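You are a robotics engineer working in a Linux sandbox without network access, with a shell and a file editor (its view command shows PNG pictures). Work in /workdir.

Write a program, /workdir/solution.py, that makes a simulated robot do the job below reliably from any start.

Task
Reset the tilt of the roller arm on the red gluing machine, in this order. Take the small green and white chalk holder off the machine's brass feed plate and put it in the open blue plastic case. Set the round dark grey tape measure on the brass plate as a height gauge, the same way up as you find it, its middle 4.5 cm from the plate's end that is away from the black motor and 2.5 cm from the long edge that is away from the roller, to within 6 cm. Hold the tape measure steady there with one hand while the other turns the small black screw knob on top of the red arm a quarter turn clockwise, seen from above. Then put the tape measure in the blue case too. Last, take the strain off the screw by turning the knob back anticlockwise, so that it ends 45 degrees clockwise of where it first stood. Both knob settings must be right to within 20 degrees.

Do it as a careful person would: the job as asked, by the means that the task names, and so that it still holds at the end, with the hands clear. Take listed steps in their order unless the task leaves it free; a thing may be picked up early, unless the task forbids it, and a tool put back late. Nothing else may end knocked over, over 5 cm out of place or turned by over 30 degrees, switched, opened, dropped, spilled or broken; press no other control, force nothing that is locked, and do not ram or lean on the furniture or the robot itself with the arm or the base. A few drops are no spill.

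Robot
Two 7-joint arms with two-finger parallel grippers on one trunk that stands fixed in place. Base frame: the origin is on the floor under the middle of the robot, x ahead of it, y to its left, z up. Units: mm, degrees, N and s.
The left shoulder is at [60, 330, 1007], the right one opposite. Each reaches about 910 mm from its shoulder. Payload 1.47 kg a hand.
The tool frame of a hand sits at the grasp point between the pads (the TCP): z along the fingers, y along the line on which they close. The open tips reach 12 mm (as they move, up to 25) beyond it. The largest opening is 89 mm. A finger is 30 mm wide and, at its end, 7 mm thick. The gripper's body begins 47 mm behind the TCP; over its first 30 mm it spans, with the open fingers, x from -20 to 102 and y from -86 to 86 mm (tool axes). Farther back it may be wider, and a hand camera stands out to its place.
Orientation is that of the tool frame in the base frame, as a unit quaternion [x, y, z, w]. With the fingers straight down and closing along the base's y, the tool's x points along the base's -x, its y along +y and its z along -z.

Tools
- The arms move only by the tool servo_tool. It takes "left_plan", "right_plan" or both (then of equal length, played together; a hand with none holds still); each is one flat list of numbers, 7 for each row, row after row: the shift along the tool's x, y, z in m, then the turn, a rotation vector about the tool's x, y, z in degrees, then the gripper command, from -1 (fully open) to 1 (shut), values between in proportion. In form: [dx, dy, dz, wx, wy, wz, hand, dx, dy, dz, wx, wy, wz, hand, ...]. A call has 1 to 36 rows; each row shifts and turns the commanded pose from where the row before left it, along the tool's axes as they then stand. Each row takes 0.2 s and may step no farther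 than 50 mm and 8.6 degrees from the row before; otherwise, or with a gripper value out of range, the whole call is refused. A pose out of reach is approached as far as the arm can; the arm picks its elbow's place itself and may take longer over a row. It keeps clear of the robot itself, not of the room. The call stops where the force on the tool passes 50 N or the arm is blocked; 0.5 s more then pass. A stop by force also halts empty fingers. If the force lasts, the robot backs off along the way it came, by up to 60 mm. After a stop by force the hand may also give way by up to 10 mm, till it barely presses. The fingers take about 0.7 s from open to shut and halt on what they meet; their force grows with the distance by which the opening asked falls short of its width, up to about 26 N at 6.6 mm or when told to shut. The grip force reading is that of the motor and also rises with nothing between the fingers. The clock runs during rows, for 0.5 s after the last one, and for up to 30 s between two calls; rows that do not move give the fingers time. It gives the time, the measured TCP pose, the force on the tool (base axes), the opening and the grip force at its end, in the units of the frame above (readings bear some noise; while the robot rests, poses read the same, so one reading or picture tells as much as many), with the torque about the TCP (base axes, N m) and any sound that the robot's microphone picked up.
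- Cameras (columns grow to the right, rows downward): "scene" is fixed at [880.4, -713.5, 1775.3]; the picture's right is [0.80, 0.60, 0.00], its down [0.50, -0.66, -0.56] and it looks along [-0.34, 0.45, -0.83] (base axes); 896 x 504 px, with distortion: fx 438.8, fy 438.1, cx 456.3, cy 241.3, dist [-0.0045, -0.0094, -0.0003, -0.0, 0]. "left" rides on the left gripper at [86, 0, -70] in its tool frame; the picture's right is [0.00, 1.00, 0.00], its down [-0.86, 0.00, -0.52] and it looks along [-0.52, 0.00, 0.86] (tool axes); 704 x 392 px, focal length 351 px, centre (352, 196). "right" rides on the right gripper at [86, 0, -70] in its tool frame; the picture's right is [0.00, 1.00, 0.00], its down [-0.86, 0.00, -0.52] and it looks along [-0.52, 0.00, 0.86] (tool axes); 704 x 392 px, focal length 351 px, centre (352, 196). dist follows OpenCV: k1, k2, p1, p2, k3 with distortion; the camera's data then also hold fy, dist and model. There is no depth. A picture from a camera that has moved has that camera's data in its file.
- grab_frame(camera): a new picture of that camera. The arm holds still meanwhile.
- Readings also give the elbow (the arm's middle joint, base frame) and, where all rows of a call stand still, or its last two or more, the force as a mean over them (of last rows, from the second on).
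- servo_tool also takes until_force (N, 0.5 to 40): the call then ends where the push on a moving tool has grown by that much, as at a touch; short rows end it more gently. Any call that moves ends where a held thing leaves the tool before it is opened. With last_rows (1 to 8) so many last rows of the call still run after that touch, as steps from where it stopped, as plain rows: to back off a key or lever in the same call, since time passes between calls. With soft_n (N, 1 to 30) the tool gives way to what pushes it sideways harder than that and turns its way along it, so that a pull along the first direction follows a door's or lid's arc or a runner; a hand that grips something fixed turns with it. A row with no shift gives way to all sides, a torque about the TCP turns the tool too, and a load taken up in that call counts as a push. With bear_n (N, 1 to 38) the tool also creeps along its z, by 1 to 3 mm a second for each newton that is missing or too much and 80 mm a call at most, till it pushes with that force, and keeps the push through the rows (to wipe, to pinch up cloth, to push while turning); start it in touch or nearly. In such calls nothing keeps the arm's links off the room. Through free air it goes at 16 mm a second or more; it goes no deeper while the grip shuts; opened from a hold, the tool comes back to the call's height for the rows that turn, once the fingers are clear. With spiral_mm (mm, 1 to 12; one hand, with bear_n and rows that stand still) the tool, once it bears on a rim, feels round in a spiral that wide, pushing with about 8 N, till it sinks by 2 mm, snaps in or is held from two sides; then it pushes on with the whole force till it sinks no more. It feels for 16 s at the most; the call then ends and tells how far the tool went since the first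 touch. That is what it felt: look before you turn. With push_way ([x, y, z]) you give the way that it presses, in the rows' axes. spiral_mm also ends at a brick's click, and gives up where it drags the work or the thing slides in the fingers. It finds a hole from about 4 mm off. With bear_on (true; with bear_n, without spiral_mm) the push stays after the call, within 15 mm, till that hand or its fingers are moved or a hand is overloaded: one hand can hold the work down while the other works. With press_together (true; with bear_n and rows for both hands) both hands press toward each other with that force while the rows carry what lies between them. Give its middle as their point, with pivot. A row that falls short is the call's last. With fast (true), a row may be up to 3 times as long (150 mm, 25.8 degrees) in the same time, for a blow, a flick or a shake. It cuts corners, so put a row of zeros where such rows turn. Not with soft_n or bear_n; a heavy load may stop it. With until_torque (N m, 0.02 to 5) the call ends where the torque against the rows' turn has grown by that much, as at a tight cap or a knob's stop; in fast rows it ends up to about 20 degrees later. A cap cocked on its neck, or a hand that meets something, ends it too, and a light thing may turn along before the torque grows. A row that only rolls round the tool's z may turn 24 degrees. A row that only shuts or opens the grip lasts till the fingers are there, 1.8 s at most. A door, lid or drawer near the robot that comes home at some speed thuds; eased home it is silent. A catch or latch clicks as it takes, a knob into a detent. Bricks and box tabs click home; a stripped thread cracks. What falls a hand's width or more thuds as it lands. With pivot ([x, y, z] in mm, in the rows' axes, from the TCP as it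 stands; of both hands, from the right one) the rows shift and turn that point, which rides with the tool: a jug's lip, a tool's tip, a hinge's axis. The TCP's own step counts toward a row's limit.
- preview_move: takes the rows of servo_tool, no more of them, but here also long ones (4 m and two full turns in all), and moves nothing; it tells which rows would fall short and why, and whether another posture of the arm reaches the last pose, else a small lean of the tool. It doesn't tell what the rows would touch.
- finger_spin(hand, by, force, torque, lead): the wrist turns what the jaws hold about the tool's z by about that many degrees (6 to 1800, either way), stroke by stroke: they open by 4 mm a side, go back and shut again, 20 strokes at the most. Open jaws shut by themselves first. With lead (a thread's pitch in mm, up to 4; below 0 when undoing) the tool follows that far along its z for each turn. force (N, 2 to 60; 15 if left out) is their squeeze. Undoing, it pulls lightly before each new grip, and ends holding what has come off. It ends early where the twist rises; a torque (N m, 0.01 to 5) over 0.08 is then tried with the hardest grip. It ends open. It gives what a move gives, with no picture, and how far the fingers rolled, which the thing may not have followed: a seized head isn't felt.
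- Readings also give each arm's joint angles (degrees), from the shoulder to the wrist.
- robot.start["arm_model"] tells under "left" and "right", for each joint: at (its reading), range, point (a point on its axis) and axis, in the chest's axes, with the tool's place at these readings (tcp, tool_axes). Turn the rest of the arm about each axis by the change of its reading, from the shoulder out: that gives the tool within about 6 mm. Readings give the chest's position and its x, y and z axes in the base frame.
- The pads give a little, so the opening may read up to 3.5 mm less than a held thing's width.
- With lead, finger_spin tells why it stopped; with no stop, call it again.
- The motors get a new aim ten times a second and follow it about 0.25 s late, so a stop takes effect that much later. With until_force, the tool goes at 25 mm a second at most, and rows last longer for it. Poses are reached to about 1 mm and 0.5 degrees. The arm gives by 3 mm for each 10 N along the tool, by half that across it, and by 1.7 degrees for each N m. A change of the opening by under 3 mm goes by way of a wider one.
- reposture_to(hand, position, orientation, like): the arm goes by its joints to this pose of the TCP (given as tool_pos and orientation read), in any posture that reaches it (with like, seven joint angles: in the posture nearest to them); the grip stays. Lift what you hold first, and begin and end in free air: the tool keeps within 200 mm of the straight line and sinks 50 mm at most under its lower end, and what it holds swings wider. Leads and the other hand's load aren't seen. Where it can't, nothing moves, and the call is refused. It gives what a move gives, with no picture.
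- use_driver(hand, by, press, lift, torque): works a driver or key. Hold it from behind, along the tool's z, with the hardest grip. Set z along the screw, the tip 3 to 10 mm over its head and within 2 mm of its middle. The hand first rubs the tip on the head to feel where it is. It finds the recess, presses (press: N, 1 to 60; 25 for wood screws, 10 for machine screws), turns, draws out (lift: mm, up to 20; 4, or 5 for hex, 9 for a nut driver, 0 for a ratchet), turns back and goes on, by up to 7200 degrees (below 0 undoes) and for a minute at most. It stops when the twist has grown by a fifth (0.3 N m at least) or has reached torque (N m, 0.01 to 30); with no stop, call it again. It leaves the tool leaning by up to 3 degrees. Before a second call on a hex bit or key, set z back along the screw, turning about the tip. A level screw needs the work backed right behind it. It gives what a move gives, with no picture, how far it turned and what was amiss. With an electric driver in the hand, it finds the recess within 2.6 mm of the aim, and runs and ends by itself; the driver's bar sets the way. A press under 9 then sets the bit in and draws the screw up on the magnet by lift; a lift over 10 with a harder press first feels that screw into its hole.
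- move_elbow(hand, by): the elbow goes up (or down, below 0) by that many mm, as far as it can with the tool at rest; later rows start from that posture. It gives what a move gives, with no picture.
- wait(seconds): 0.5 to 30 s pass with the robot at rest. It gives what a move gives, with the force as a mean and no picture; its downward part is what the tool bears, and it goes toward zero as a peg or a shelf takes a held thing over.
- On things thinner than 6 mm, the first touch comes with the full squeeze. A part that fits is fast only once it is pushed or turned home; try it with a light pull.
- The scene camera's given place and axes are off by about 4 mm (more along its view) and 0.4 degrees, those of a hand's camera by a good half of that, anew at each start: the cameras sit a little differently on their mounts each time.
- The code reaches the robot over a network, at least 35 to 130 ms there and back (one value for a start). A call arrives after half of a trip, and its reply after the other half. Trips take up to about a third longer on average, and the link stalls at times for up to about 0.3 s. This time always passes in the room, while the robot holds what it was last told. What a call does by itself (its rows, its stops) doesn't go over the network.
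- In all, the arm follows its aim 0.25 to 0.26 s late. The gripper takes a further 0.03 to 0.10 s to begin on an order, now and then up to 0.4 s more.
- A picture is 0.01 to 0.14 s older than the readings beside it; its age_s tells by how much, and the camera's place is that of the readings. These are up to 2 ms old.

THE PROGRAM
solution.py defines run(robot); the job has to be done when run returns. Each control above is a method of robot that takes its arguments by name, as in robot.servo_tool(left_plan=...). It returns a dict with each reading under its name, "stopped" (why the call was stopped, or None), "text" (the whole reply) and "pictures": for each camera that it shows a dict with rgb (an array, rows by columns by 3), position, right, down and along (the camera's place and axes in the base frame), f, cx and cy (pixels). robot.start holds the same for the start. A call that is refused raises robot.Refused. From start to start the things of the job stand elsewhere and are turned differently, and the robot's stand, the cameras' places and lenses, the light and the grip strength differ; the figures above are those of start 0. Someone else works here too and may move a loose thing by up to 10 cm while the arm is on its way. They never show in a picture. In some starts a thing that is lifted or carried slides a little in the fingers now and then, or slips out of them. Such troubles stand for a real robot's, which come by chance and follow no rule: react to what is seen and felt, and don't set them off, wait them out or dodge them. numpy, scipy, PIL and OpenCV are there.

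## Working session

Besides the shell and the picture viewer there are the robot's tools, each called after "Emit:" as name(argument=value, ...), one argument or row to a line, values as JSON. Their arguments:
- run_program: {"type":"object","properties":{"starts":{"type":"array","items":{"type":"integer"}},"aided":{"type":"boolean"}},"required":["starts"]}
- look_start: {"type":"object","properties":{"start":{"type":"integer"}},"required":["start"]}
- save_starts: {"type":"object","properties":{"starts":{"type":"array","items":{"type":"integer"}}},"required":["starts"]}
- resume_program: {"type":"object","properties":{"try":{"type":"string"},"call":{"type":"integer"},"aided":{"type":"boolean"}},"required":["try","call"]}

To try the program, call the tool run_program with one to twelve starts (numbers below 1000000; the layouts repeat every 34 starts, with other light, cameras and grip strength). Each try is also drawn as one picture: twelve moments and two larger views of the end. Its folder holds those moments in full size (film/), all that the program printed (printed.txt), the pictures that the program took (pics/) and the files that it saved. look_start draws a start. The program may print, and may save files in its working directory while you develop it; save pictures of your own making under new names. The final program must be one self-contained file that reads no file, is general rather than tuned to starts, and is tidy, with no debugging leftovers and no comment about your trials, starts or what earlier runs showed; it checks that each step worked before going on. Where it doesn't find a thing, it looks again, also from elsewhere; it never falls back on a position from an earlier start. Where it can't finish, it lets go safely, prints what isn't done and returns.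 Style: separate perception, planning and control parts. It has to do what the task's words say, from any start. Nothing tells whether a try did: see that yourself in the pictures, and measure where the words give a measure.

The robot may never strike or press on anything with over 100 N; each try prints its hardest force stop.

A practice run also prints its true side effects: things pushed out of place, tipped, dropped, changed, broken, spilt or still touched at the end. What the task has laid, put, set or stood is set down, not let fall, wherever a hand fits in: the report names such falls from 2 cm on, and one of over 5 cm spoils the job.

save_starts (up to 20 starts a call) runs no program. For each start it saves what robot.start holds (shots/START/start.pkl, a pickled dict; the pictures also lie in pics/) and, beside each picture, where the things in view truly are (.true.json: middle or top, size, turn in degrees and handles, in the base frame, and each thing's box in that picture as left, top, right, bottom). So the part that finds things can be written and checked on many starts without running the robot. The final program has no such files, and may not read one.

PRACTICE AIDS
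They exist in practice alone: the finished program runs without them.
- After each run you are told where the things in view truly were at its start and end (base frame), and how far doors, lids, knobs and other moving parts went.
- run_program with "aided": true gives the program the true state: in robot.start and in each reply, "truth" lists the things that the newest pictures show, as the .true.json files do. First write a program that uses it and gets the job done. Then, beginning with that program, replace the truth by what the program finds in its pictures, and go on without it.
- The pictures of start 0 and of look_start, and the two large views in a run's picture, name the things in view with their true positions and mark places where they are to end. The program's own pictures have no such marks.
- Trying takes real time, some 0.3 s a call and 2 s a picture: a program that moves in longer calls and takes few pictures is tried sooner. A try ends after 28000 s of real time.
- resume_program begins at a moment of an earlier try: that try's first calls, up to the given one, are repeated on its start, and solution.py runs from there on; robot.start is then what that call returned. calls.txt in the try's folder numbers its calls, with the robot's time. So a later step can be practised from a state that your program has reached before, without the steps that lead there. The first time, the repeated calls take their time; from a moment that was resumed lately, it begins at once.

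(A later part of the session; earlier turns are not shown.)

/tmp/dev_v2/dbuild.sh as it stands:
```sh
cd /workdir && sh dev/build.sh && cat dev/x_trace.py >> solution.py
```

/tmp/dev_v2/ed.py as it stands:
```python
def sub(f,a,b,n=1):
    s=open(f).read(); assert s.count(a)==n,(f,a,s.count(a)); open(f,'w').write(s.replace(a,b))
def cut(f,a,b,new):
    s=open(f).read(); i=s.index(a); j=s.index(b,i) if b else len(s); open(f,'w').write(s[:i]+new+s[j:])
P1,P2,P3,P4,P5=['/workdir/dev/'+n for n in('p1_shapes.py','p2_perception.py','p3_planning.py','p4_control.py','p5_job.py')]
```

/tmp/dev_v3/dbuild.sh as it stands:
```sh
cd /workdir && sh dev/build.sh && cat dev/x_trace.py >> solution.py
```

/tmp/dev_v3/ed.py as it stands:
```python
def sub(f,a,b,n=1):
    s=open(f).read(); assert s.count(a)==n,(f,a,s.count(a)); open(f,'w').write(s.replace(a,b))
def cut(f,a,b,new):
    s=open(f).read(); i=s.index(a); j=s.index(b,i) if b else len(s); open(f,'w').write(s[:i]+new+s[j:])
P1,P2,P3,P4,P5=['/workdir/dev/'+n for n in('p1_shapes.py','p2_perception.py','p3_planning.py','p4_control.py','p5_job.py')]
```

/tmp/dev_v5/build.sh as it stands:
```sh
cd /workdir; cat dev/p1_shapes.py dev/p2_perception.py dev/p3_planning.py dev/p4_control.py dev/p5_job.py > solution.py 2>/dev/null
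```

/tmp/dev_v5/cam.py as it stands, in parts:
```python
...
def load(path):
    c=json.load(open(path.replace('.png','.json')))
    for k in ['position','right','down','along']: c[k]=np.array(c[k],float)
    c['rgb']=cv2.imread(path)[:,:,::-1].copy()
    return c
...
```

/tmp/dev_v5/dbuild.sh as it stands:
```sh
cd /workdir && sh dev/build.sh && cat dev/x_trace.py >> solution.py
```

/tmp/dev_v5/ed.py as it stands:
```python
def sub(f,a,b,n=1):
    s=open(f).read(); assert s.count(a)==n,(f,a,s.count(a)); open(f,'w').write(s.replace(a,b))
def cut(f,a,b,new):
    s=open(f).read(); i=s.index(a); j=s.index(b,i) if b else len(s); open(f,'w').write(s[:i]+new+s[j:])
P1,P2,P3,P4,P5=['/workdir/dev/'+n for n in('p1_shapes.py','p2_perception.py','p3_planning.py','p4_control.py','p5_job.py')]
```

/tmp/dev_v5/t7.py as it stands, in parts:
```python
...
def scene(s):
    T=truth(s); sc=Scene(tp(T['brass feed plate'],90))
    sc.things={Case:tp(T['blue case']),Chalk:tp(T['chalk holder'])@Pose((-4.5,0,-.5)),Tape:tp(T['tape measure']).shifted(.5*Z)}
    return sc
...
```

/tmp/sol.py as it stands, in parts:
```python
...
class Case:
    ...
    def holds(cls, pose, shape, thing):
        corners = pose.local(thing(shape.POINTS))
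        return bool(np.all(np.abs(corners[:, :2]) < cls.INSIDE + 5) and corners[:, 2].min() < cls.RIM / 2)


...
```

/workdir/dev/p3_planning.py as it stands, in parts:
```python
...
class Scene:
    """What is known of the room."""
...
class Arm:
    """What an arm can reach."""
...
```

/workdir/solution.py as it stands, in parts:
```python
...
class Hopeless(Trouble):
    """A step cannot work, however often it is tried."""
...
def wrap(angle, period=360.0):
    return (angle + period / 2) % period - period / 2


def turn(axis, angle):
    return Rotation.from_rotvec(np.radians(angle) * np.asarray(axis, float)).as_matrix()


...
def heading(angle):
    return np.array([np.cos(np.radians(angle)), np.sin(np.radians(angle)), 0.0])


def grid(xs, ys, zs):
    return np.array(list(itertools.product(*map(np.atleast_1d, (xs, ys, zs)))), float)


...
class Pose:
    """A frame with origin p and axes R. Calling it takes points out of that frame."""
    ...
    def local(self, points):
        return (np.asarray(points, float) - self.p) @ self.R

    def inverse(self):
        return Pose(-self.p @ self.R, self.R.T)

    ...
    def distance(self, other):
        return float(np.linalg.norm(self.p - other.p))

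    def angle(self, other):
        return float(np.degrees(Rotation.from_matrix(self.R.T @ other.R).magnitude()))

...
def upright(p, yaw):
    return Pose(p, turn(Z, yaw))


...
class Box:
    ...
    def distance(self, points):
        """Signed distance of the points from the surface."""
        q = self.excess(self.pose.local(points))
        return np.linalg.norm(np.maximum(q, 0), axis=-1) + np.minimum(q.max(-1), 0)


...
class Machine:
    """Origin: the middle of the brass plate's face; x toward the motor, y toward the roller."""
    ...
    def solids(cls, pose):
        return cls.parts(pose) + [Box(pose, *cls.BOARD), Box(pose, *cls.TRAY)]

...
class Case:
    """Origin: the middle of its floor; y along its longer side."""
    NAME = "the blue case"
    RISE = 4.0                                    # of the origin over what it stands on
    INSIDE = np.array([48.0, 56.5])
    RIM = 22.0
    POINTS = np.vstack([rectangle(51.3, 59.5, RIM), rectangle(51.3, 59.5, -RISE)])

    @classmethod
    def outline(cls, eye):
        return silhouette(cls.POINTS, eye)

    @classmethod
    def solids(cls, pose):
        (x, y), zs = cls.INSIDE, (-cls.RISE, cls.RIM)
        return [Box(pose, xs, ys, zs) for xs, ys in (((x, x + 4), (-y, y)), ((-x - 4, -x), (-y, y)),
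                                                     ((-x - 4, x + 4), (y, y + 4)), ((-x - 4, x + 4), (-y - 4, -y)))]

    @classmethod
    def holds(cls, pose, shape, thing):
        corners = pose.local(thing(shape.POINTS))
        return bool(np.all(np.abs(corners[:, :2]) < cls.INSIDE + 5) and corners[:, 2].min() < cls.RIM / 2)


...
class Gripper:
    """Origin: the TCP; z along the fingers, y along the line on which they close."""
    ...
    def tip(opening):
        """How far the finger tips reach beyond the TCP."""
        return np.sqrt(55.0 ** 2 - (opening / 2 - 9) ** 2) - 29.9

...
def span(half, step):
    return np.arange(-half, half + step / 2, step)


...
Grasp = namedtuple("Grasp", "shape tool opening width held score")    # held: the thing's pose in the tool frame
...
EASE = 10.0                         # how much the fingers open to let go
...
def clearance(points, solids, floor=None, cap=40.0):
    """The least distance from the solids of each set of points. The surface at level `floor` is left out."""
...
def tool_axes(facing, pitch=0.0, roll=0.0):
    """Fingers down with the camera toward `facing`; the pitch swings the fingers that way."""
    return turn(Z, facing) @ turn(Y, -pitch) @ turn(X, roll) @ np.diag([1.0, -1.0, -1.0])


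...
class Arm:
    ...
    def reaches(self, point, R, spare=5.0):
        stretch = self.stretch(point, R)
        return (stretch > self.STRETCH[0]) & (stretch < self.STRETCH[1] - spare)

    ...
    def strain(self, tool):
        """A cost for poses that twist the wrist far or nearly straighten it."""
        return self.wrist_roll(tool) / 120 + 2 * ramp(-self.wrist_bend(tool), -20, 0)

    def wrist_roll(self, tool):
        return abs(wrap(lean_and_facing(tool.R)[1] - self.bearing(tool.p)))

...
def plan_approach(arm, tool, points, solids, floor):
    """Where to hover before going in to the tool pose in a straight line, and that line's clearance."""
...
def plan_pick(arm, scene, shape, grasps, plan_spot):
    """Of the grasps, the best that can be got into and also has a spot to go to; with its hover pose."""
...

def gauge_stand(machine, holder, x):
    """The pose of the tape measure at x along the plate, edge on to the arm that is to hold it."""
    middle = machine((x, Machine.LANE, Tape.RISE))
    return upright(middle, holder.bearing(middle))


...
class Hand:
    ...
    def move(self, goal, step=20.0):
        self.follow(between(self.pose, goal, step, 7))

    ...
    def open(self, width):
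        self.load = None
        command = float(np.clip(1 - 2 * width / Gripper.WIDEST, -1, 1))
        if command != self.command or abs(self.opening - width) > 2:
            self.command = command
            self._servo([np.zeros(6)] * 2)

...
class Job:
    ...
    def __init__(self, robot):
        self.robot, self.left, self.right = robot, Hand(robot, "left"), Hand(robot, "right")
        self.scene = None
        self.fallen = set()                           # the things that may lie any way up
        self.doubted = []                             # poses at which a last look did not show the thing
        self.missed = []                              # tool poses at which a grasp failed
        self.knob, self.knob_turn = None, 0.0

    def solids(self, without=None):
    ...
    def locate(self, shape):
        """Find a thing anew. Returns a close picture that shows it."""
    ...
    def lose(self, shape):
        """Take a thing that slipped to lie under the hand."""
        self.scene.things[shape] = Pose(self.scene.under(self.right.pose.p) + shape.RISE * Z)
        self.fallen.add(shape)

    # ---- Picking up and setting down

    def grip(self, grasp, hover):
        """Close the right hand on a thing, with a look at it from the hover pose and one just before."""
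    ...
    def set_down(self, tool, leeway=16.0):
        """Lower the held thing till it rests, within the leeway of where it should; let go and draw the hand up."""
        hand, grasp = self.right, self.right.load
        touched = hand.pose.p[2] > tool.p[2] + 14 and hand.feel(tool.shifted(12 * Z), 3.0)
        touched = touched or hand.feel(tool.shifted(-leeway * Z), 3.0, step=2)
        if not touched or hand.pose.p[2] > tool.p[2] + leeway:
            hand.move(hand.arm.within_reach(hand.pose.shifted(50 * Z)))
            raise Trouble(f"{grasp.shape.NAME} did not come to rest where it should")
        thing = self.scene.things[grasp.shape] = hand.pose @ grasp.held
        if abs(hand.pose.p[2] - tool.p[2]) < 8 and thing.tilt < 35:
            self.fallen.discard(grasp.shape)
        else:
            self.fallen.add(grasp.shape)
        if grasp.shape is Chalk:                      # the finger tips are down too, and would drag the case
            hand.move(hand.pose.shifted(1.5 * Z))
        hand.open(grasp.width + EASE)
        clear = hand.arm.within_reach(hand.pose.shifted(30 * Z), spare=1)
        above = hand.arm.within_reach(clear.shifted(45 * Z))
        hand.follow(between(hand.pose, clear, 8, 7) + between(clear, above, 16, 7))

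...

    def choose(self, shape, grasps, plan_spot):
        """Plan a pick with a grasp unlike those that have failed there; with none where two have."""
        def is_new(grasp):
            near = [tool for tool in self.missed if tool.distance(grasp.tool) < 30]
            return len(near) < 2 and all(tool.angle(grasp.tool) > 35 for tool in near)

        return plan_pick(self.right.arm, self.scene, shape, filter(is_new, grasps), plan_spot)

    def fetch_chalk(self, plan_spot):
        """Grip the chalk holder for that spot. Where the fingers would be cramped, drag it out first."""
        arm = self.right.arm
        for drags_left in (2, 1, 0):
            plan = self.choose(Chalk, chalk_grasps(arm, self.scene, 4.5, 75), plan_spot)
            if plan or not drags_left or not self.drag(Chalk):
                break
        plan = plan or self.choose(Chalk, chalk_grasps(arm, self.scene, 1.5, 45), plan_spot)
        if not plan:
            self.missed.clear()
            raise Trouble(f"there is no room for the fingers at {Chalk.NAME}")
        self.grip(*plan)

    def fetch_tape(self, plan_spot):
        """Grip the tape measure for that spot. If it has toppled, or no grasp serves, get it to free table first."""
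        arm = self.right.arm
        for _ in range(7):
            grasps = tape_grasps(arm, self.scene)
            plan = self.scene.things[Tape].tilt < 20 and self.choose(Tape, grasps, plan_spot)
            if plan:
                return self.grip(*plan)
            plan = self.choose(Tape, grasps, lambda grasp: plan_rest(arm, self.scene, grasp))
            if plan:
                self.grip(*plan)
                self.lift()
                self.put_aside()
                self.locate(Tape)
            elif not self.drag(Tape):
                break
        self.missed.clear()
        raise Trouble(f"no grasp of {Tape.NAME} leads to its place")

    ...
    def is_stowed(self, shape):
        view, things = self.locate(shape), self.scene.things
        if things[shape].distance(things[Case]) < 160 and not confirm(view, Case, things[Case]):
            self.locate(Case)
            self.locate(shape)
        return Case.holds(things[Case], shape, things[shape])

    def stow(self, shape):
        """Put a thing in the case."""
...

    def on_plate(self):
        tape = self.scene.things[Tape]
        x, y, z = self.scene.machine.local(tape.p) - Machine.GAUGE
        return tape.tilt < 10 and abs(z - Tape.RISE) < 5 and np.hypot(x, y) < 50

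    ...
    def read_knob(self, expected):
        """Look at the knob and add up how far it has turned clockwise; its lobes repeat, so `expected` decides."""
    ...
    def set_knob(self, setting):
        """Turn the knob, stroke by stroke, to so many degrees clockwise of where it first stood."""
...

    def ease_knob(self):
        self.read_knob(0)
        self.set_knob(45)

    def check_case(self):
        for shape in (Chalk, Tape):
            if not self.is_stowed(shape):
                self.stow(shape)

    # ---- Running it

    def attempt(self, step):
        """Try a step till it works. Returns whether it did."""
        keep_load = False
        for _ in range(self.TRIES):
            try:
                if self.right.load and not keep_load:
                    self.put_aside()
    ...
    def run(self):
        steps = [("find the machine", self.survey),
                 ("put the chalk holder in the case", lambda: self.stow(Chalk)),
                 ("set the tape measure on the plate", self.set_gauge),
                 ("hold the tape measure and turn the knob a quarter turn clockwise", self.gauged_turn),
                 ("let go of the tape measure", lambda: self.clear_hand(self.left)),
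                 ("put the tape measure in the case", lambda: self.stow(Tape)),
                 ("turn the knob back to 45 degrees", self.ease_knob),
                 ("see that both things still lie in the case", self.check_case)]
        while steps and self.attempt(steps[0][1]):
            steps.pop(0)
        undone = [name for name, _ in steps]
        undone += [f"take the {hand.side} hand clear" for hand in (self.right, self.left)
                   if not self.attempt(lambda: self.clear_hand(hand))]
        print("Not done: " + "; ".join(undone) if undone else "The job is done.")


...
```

```bash
cd /workdir/dev; python - <<'E'
from ed import *
sub(P1,"""    RIM = 22.0
""","""    WALL, RIM = 3.4, 22.0
""")
sub(P3,'''def gauge_stand(machine, holder, x):''','''def plan_case_slide(arm, scene, home, is_new):
    """A pinch on one of the case's walls by which it can be slid home, with its hover pose; or None."""
    case, opening, options = scene.things[Case], Case.WALL + EASE, []
    points, change = Gripper.points(opening), home @ case.inverse()
    for wall, along, side, pitch in itertools.product(range(4), span(24, 12), (90, -90), (0, 15, 30)):
        rim = case(turn(Z, 90 * wall) @ (Case.INSIDE[wall % 2] + Case.WALL / 2, along, Case.RIM))
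        R = tool_axes(wrap(case.yaw + 90 * wall + side), pitch)
        tool = Pose(rim - (9 - pitch / 10) * Z - Gripper.tip(opening) * R[:, 2], R)
        grasp = Grasp(Case, tool, opening, Case.WALL, tool.inverse() @ case, 0)
        if is_new(grasp) and all(arm.reaches(end.p + grid(0, 0, (0, 30)), end.R).all() and arm.wrist_roll(end) < 115
                                 for end in (tool, change @ tool)):
            room, hover = plan_approach(arm, tool, points, scene.solids(), scene.table)
            room = min(room, clearance(change(tool(points)), Machine.solids(scene.machine)))
            if room > 1.5:
                options.append((room - abs(along) / 24 - arm.strain(tool), grasp, hover))
    return max(options, key=lambda option: option[0])[1:] if options else None


def gauge_stand(machine, holder, x):''')
sub(P5,'''        self.knob, self.knob_turn = None, 0.0
''','''        self.case_home = None                         # where the case stood before anything fell
        self.knob, self.knob_turn = None, 0.0
''')
sub(P5,'''        self.fallen.add(shape)

    # ---- Picking''','''        self.fallen.add(shape)
        self.case_home = self.case_home or self.scene.things.get(Case)

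    # ---- Picking''')
cut(P5,'''    def choose(self''','''    def fetch_chalk''','''    def is_new(self, grasp):
        """Whether a grasp is unlike those that have failed there; none is where two have."""
        near = [tool for tool in self.missed if tool.distance(grasp.tool) < 30]
        return len(near) < 2 and all(tool.angle(grasp.tool) > 35 for tool in near)

    def choose(self, shape, grasps, plan_spot):
        return plan_pick(self.right.arm, self.scene, shape, filter(self.is_new, grasps), plan_spot)

''')
sub(P5,'''    def on_plate(self):''','''    def restore_case(self):
        """If a falling thing has knocked the case away, slide it back with what lies in it."""
        hand, things = self.right, self.scene.things
        for slides_left in (2, 1, 0):
            case, home = things[Case], self.case_home or things[Case]
            home = upright(home.p, case.yaw + wrap(home.yaw - case.yaw, 180))
            if case.distance(home) < 35 and case.angle(home) < 20:
                return
            self.check_contents()
            plan = slides_left and plan_case_slide(hand.arm, self.scene, home, self.is_new)
            if not plan:
                raise Hopeless(f"{Case.NAME} cannot be slid back")
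            self.grip(*plan)
            grasp, hand.load = hand.load, None
            try:
                hand.move(home @ grasp.held.inverse(), step=5)
            finally:
                change = hand.pose @ grasp.held @ things[Case].inverse()
                things.update({shape: change @ pose for shape, pose in things.items()})
                self.let_go(grasp)
            self.locate(Case)

    def on_plate(self):''')
sub(P5,'''        hand.open(grasp.width + EASE)
        clear = hand.arm''','''        self.let_go(grasp)

    def let_go(self, grasp):
        hand = self.right
        hand.open(grasp.width + EASE)
        clear = hand.arm''')
sub(P5,'''        self.locate(Tape)
        if self.on_plate():
            return
''','''        if Tape in self.fallen:
            self.locate(Case)
        self.locate(Tape)
        if self.on_plate():
            return
''')
cut(P5,'''    def ease_knob(self):''','''    # ---- Running it''','''    def stow_gauge(self):
        self.stow(Tape)
        self.attempt(self.restore_case)               # should that fail, the knob is still to be eased

    def ease_knob(self):
        self.read_knob(0)
        self.set_knob(45)

    def check_contents(self):
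        for shape in (Chalk, Tape):
            if not self.is_stowed(shape):
                self.stow(shape)

''')
sub(P5,'''lambda: self.stow(Tape)),''','''self.stow_gauge),''')
sub(P5,'''self.check_case)]''','''self.check_contents),
                 ("leave the case where it stood", self.restore_case)]''')
E
cat > x_home.py <<'E'


# ---- dev only: pretend that the case has been knocked away from a home on the free table
def _stow_gauge(self):
    self.stow(Tape)
    rng = np.random.default_rng(int(self.robot.start["pictures"]["scene"]["rgb"].sum()) % 100000)
    case = self.scene.things[Case]
    while not getattr(self, "_faked", False):
        p = case.p + rng.uniform(50, 140) * heading(rng.uniform(0, 360))
        u, v, _ = self.scene.machine.local(p)
        if -500 < u < -330 and -120 < v < 330:
            self.case_home, self._faked = upright(p, case.yaw + rng.uniform(-45, 45)), True
            print("INJECT home", np.round(p), round(self.case_home.yaw), "call", self.robot._n)
    self.attempt(self.restore_case)


Job.stow_gauge = _stow_gauge
E
cd ..; sh dev/dbuild.sh; cat dev/x_home.py >> solution.py; cat dev/data.py | head -30
```

```text
import sys,glob,json,pickle,time,os
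import numpy as np, cv2
src=''.join(open(f'/workdir/dev/{p}.py').read() for p in ('p1_shapes','p2_perception','p3_planning','p4_control','p5_job') if os.path.exists(f'/workdir/dev/{p}.py'))
open(f'/tmp/sol{os.getpid()}.tmp','w').write(src); os.replace(f'/tmp/sol{os.getpid()}.tmp','/tmp/sol.py'); sys.path.insert(0,'/tmp')
from sol import *
np.set_printoptions(precision=1,suppress=True,linewidth=170)
RUNS=['009_start22']+['010_start%d'%s for s in (23,12,33,8,20,59)]
def picture(f):
    c=json.load(open(f.replace('.png','.json'))); c['rgb']=cv2.imread(f)[:,:,::-1].copy(); return c
def handview(f,opening=89,held=None):
    c=picture(f); v=View(c); tool=v.pose@Gripper.CAMERA.inverse()
    return View(c,[tool(Gripper.finger(opening,s)) for s in (1,-1)]+([tool(held)] if held is not None else []))
def survey(r):
    fs=sorted(glob.glob(f'/workdir/runs/{r}/pics/*_right.png'))[1:]; log=json.load(open(f'/workdir/runs/{r}/log.json'))
    return [handview(f) for f in fs],log[-1][4]
def tp(t,yaw=0): return upright(t.get('centre',t.get('top')),t['yaw']+yaw)
def err(p,t,period=360): return np.r_[t.local(p.p),wrap(p.yaw-t.yaw,period)]
def draw(view,outline,pose,half=None,size=260):
    seg=outline(pose.local(view.pose.p))
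    if half is None: im=view.raw[:,:,::-1].copy(); M=np.array([[1.,0,0],[0,1,0]])
    else:
        c=view.project(pose.p[None])[0]; s=size/2/(half*view.focal[0]/view.pose.distance(pose)); M=np.array([[s,0,size/2-s*c[0]],[0,s,size/2-s*c[1]]])
        M2=M.copy(); M2[:,2]+=s*.5-.5; im=cv2.warpAffine(view.raw[:,:,::-1],M2,(size,size),flags=cv2.INTER_CUBIC)
    for a in view.project(pose(seg)):
        a=((a@M[:,:2].T+M[:,2]-.5)*16).astype(int); cv2.line(im,tuple(map(int,a[0])),tuple(map(int,a[1])),(255,0,255),1,cv2.LINE_AA,4)
    return im
```

```bash
cd /workdir/dev; cat > t25.py <<'E'
from data import *
import re
st=pickle.load(open('/workdir/shots/0/start.pkl','rb')); arm=Arm(st,'right'); rng=np.random.default_rng(1); bad=n=0; t0=time.time()
for d in sorted(glob.glob('/workdir/runs/02[1-49]*')):
    L=[l for l in open(d+'/trace.txt') if 'grab_frame' in l and '[blue' in l and '[tape' in l and '[chalk' in l]
    T={k:upright(np.array(eval(p)),float(y)) for k,p,y in re.findall(r'\[(\w+) +(\[[^\]]*\]) y([-\d.]+) t',L[-1])}
    if not Case.holds(T['blue'],Tape,T['tape']): continue
    sc=Scene(upright((779,-416,881),-45)); sc.things={Case:T['blue'],Tape:T['tape'],Chalk:T['chalk']@Pose((-4.5,0,0))}
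    case=T['blue']
    while 1:
        p=case.p+rng.uniform(50,140)*heading(rng.uniform(0,360)); u,v,_=sc.machine.local(p)
        if -500<u<-330 and -120<v<330: break
    plan=plan_case_slide(arm,sc,upright(p,case.yaw+rng.uniform(-45,45)),lambda g:True); n+=1
    if not plan: bad+=1; print(d[-12:],'NONE',case.p,p)
print(n,bad,(time.time()-t0)/n)
E
python t25.py
```

```text
/023_start26 NONE [738. 100. 724.] [673.2 135.  724. ]
/024_start43 NONE [646.  79. 724.] [738.9  62.2 724. ]
45 2 1.2800724082522923
```

```bash
cd /workdir/dev; python - <<'E'
from ed import *
sub(P3,"(90, -90), (0, 15, 30)):","(90, -90), (0, 15, 30, 45)):")
E
python t25.py; cd ..; sh dev/dbuild.sh; cat dev/x_home.py >> solution.py
```

```text
/023_start26 NONE [738. 100. 724.] [673.2 135.  724. ]
45 1 1.8662121401892768
```

Emit:
run_program(
  starts=[94,95,96,97,98,99],
  aided=true,
)

```text
start 94: the program ran to its end; ended at 425 s after 225 calls; force stops 0; side effects: blue case was pushed out of place; picture: runs/030_start94/film.png
truly, at the start (base frame, mm): chalk holder middle [778.0, -432.0, 887.0], turned 107.0 degrees; blue case top [738.0, 101.0, 724.0], turned 104.0 degrees; tape measure middle [442.0, -63.0, 753.0], turned -148.0 degrees; brass feed plate top [779.0, -416.0, 881.0], turned -135.0 degrees; roller gap knob middle [883.0, -554.0, 963.0], turned to -0.0 degrees (shut -180.0, open 540.0)
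truly, at the end (base frame, mm): chalk holder middle [679.0, 76.0, 729.0], turned -178.0 degrees; blue case top [672.0, 49.0, 724.0], turned 115.0 degrees; tape measure middle [675.0, 27.0, 757.0], turned -165.0 degrees; brass feed plate top [779.0, -416.0, 881.0], turned -135.0 degrees; roller gap knob middle [883.0, -554.0, 963.0], turned to 45.2 degrees (shut -180.0, open 540.0)
truly, parts that move: roller gap knob turns from -180 (shut) to 540 (open) degrees: -0 at the start, -0 to 90 on the way, 45.2 at the end; pressure roller turns from 0 (shut) to 360 (open) degrees: 0 at the start, 0 to 0 on the way, -0 at the end; gap screw slides from -3 (shut) to 7 (open) mm: -0 at the start, -0 to 1 on the way, 0.5 at the end; glue roller turns from 0 (shut) to 360 (open) degrees: 0 at the start, 0 to 0 on the way, 0 at the end; glue valve turns from 65 (shut) to 0 (open) degrees: 65 at the start, 65 to 65 on the way, 65 at the end; pressure arm turns from 0 (shut) to 14 (open) degrees: -0 at the start, -0 to 0.5 on the way, 0.3 at the end
INJECT home [673.  49. 724.] 115 call 169
The job is done.

start 95: the program ran to its end; ended at 426 s after 229 calls; force stops 0; side effects: blue case was pushed out of place; picture: runs/030_start95/film.png
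truly, at the start (base frame, mm): chalk holder middle [741.0, -380.0, 887.0], turned -45.0 degrees; blue case top [608.0, 16.0, 724.0], turned 117.0 degrees; tape measure middle [408.0, -156.0, 753.0], turned 151.0 degrees; brass feed plate top [779.0, -416.0, 881.0], turned -135.0 degrees; roller gap knob middle [883.0, -554.0, 963.0], turned to -0.0 degrees (shut -180.0, open 540.0)
truly, at the end (base frame, mm): chalk holder middle [664.0, 81.0, 729.0], turned 73.0 degrees; blue case top [685.0, 79.0, 724.0], turned 133.0 degrees; tape measure middle [716.0, 70.0, 757.0], turned -136.0 degrees; brass feed plate top [779.0, -416.0, 881.0], turned -135.0 degrees; roller gap knob middle [883.0, -554.0, 963.0], turned to 42.7 degrees (shut -180.0, open 540.0)
truly, parts that move: roller gap knob turns from -180 (shut) to 540 (open) degrees: -0 at the start, -0.1 to 89 on the way, 42.7 at the end; pressure roller turns from 0 (shut) to 360 (open) degrees: 0 at the start, 0 to 0 on the way, 0 at the end; gap screw slides from -3 (shut) to 7 (open) mm: -0 at the start, -0 to 1 on the way, 0.5 at the end; glue roller turns from 0 (shut) to 360 (open) degrees: 0 at the start, 0 to 0 on the way, 0 at the end; glue valve turns from 65 (shut) to 0 (open) degrees: 65 at the start, 65 to 65 on the way, 65 at the end; pressure arm turns from 0 (shut) to 14 (open) degrees: -0 at the start, -0 to 0.5 on the way, 0.2 at the end
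INJECT home [686.  80. 725.] 133 call 172
The job is done.

start 96: the program ran to its end; ended at 422 s after 235 calls; force stops 0; side effects: blue case was pushed out of place; picture: runs/030_start96/film.png
truly, at the start (base frame, mm): chalk holder middle [749.0, -470.0, 887.0], turned -5.0 degrees; blue case top [527.0, 15.0, 724.0], turned 172.0 degrees; tape measure middle [396.0, -73.0, 753.0], turned -94.0 degrees; brass feed plate top [743.0, -452.0, 881.0], turned -135.0 degrees; roller gap knob middle [847.0, -590.0, 963.0], turned to -0.0 degrees (shut -180.0, open 540.0)
truly, at the end (base frame, mm): chalk holder middle [591.0, 30.0, 729.0], turned -6.0 degrees; blue case top [580.0, 6.0, 724.0], turned 134.0 degrees; tape measure middle [572.0, -8.0, 757.0], turned 174.0 degrees; brass feed plate top [743.0, -452.0, 881.0], turned -135.0 degrees; roller gap knob middle [847.0, -589.0, 963.0], turned to 45.2 degrees (shut -180.0, open 540.0)
truly, parts that move: roller gap knob turns from -180 (shut) to 540 (open) degrees: -0 at the start, -0 to 90.7 on the way, 45.2 at the end; pressure roller turns from 0 (shut) to 360 (open) degrees: 0 at the start, 0 to 0 on the way, 0 at the end; gap screw slides from -3 (shut) to 7 (open) mm: -0 at the start, -0 to 1 on the way, 0.5 at the end; glue roller turns from 0 (shut) to 360 (open) degrees: 0 at the start, 0 to 0 on the way, 0 at the end; glue valve turns from 65 (shut) to 0 (open) degrees: 65 at the start, 65 to 65 on the way, 65 at the end; pressure arm turns from 0 (shut) to 14 (open) degrees: -0 at the start, -0 to 0.5 on the way, 0.3 at the end
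INJECT home [579.   5. 724.] 133 call 175
The job is done.

start 97: the program ran to its end; ended at 430 s after 233 calls; force stops 0; side effects: blue case was pushed out of place; picture: runs/030_start97/film.png
truly, at the start (base frame, mm): chalk holder middle [710.0, -424.0, 887.0], turned 68.0 degrees; blue case top [639.0, 0.0, 724.0], turned -69.0 degrees; tape measure middle [329.0, -214.0, 753.0], turned -148.0 degrees; brass feed plate top [743.0, -452.0, 881.0], turned -135.0 degrees; roller gap knob middle [847.0, -590.0, 963.0], turned to -0.0 degrees (shut -180.0, open 540.0)
truly, at the end (base frame, mm): chalk holder middle [515.0, -81.0, 729.0], turned 97.0 degrees; blue case top [539.0, -73.0, 724.0], turned -32.0 degrees; tape measure middle [551.0, -65.0, 757.0], turned -83.0 degrees; brass feed plate top [743.0, -452.0, 881.0], turned -135.0 degrees; roller gap knob middle [847.0, -589.0, 963.0], turned to 45.5 degrees (shut -180.0, open 540.0)
truly, parts that move: roller gap knob turns from -180 (shut) to 540 (open) degrees: -0 at the start, -0 to 88.1 on the way, 45.5 at the end; pressure roller turns from 0 (shut) to 360 (open) degrees: 0 at the start, 0 to 0 on the way, 0 at the end; gap screw slides from -3 (shut) to 7 (open) mm: -0 at the start, -0 to 1 on the way, 0.5 at the end; glue roller turns from 0 (shut) to 360 (open) degrees: 0 at the start, 0 to 0 on the way, 0 at the end; glue valve turns from 65 (shut) to 0 (open) degrees: 65 at the start, 65 to 65 on the way, 65 at the end; pressure arm turns from 0 (shut) to 14 (open) degrees: -0 at the start, -0 to 0.5 on the way, 0.3 at the end
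INJECT home [538. -73. 724.] 148 call 175
The job is done.

start 98: the program ran to its end; ended at 428 s after 226 calls; force stops 0; side effects: blue case was pushed out of place; picture: runs/030_start98/film.png
truly, at the start (base frame, mm): chalk holder middle [799.0, -466.0, 887.0], turned -53.0 degrees; blue case top [629.0, 77.0, 724.0], turned 8.0 degrees; tape measure middle [571.0, -55.0, 753.0], turned 17.0 degrees; brass feed plate top [779.0, -416.0, 881.0], turned -135.0 degrees; roller gap knob middle [883.0, -554.0, 963.0], turned to -0.0 degrees (shut -180.0, open 540.0)
truly, at the end (base frame, mm): chalk holder middle [549.0, 24.0, 729.0], turned 79.0 degrees; blue case top [572.0, 12.0, 724.0], turned 49.0 degrees; tape measure middle [584.0, -2.0, 757.0], turned 79.0 degrees; brass feed plate top [779.0, -416.0, 881.0], turned -135.0 degrees; roller gap knob middle [883.0, -554.0, 963.0], turned to 44.6 degrees (shut -180.0, open 540.0)
truly, parts that move: roller gap knob turns from -180 (shut) to 540 (open) degrees: -0 at the start, -0.4 to 88.4 on the way, 44.6 at the end; pressure roller turns from 0 (shut) to 360 (open) degrees: 0 at the start, 0 to 0 on the way, 0 at the end; gap screw slides from -3 (shut) to 7 (open) mm: -0 at the start, -0 to 1 on the way, 0.5 at the end; glue roller turns from 0 (shut) to 360 (open) degrees: 0 at the start, 0 to 0 on the way, 0 at the end; glue valve turns from 65 (shut) to 0 (open) degrees: 65 at the start, 65 to 65 on the way, 65 at the end; pressure arm turns from 0 (shut) to 14 (open) degrees: -0 at the start, -0 to 0.5 on the way, 0.3 at the end
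INJECT home [573.  12. 724.] 49 call 166
The job is done.

start 99: the program ran to its end; ended at 447 s after 243 calls; force stops 0; side effects: blue case was pushed out of place; picture: runs/030_start99/film.png
truly, at the start (base frame, mm): chalk holder middle [756.0, -446.0, 887.0], turned -43.0 degrees; blue case top [484.0, 5.0, 724.0], turned -138.0 degrees; tape measure middle [330.0, -196.0, 753.0], turned 175.0 degrees; brass feed plate top [743.0, -452.0, 881.0], turned -135.0 degrees; roller gap knob middle [847.0, -590.0, 963.0], turned to -0.0 degrees (shut -180.0, open 540.0)
truly, at the end (base frame, mm): chalk holder middle [537.0, -53.0, 729.0], turned -93.0 degrees; blue case top [505.0, -51.0, 724.0], turned 177.0 degrees; tape measure middle [485.0, -62.0, 757.0], turned 97.0 degrees; brass feed plate top [743.0, -452.0, 881.0], turned -135.0 degrees; roller gap knob middle [847.0, -590.0, 963.0], turned to 45.1 degrees (shut -180.0, open 540.0)
truly, parts that move: roller gap knob turns from -180 (shut) to 540 (open) degrees: -0 at the start, -0 to 90.4 on the way, 45.1 at the end; pressure roller turns from 0 (shut) to 360 (open) degrees: 0 at the start, 0 to 0 on the way, -0 at the end; gap screw slides from -3 (shut) to 7 (open) mm: -0 at the start, -0 to 1 on the way, 0.5 at the end; glue roller turns from 0 (shut) to 360 (open) degrees: 0 at the start, 0 to 0 on the way, 0 at the end; glue valve turns from 65 (shut) to 0 (open) degrees: 65 at the start, 65 to 65 on the way, 65 at the end; pressure arm turns from 0 (shut) to 14 (open) degrees: -0 at the start, -0 to 0.5 on the way, 0.3 at the end
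Trouble: the chalk holder does not show where it was seen
INJECT home [503. -53. 723.] -3 call 182
The job is done.
```

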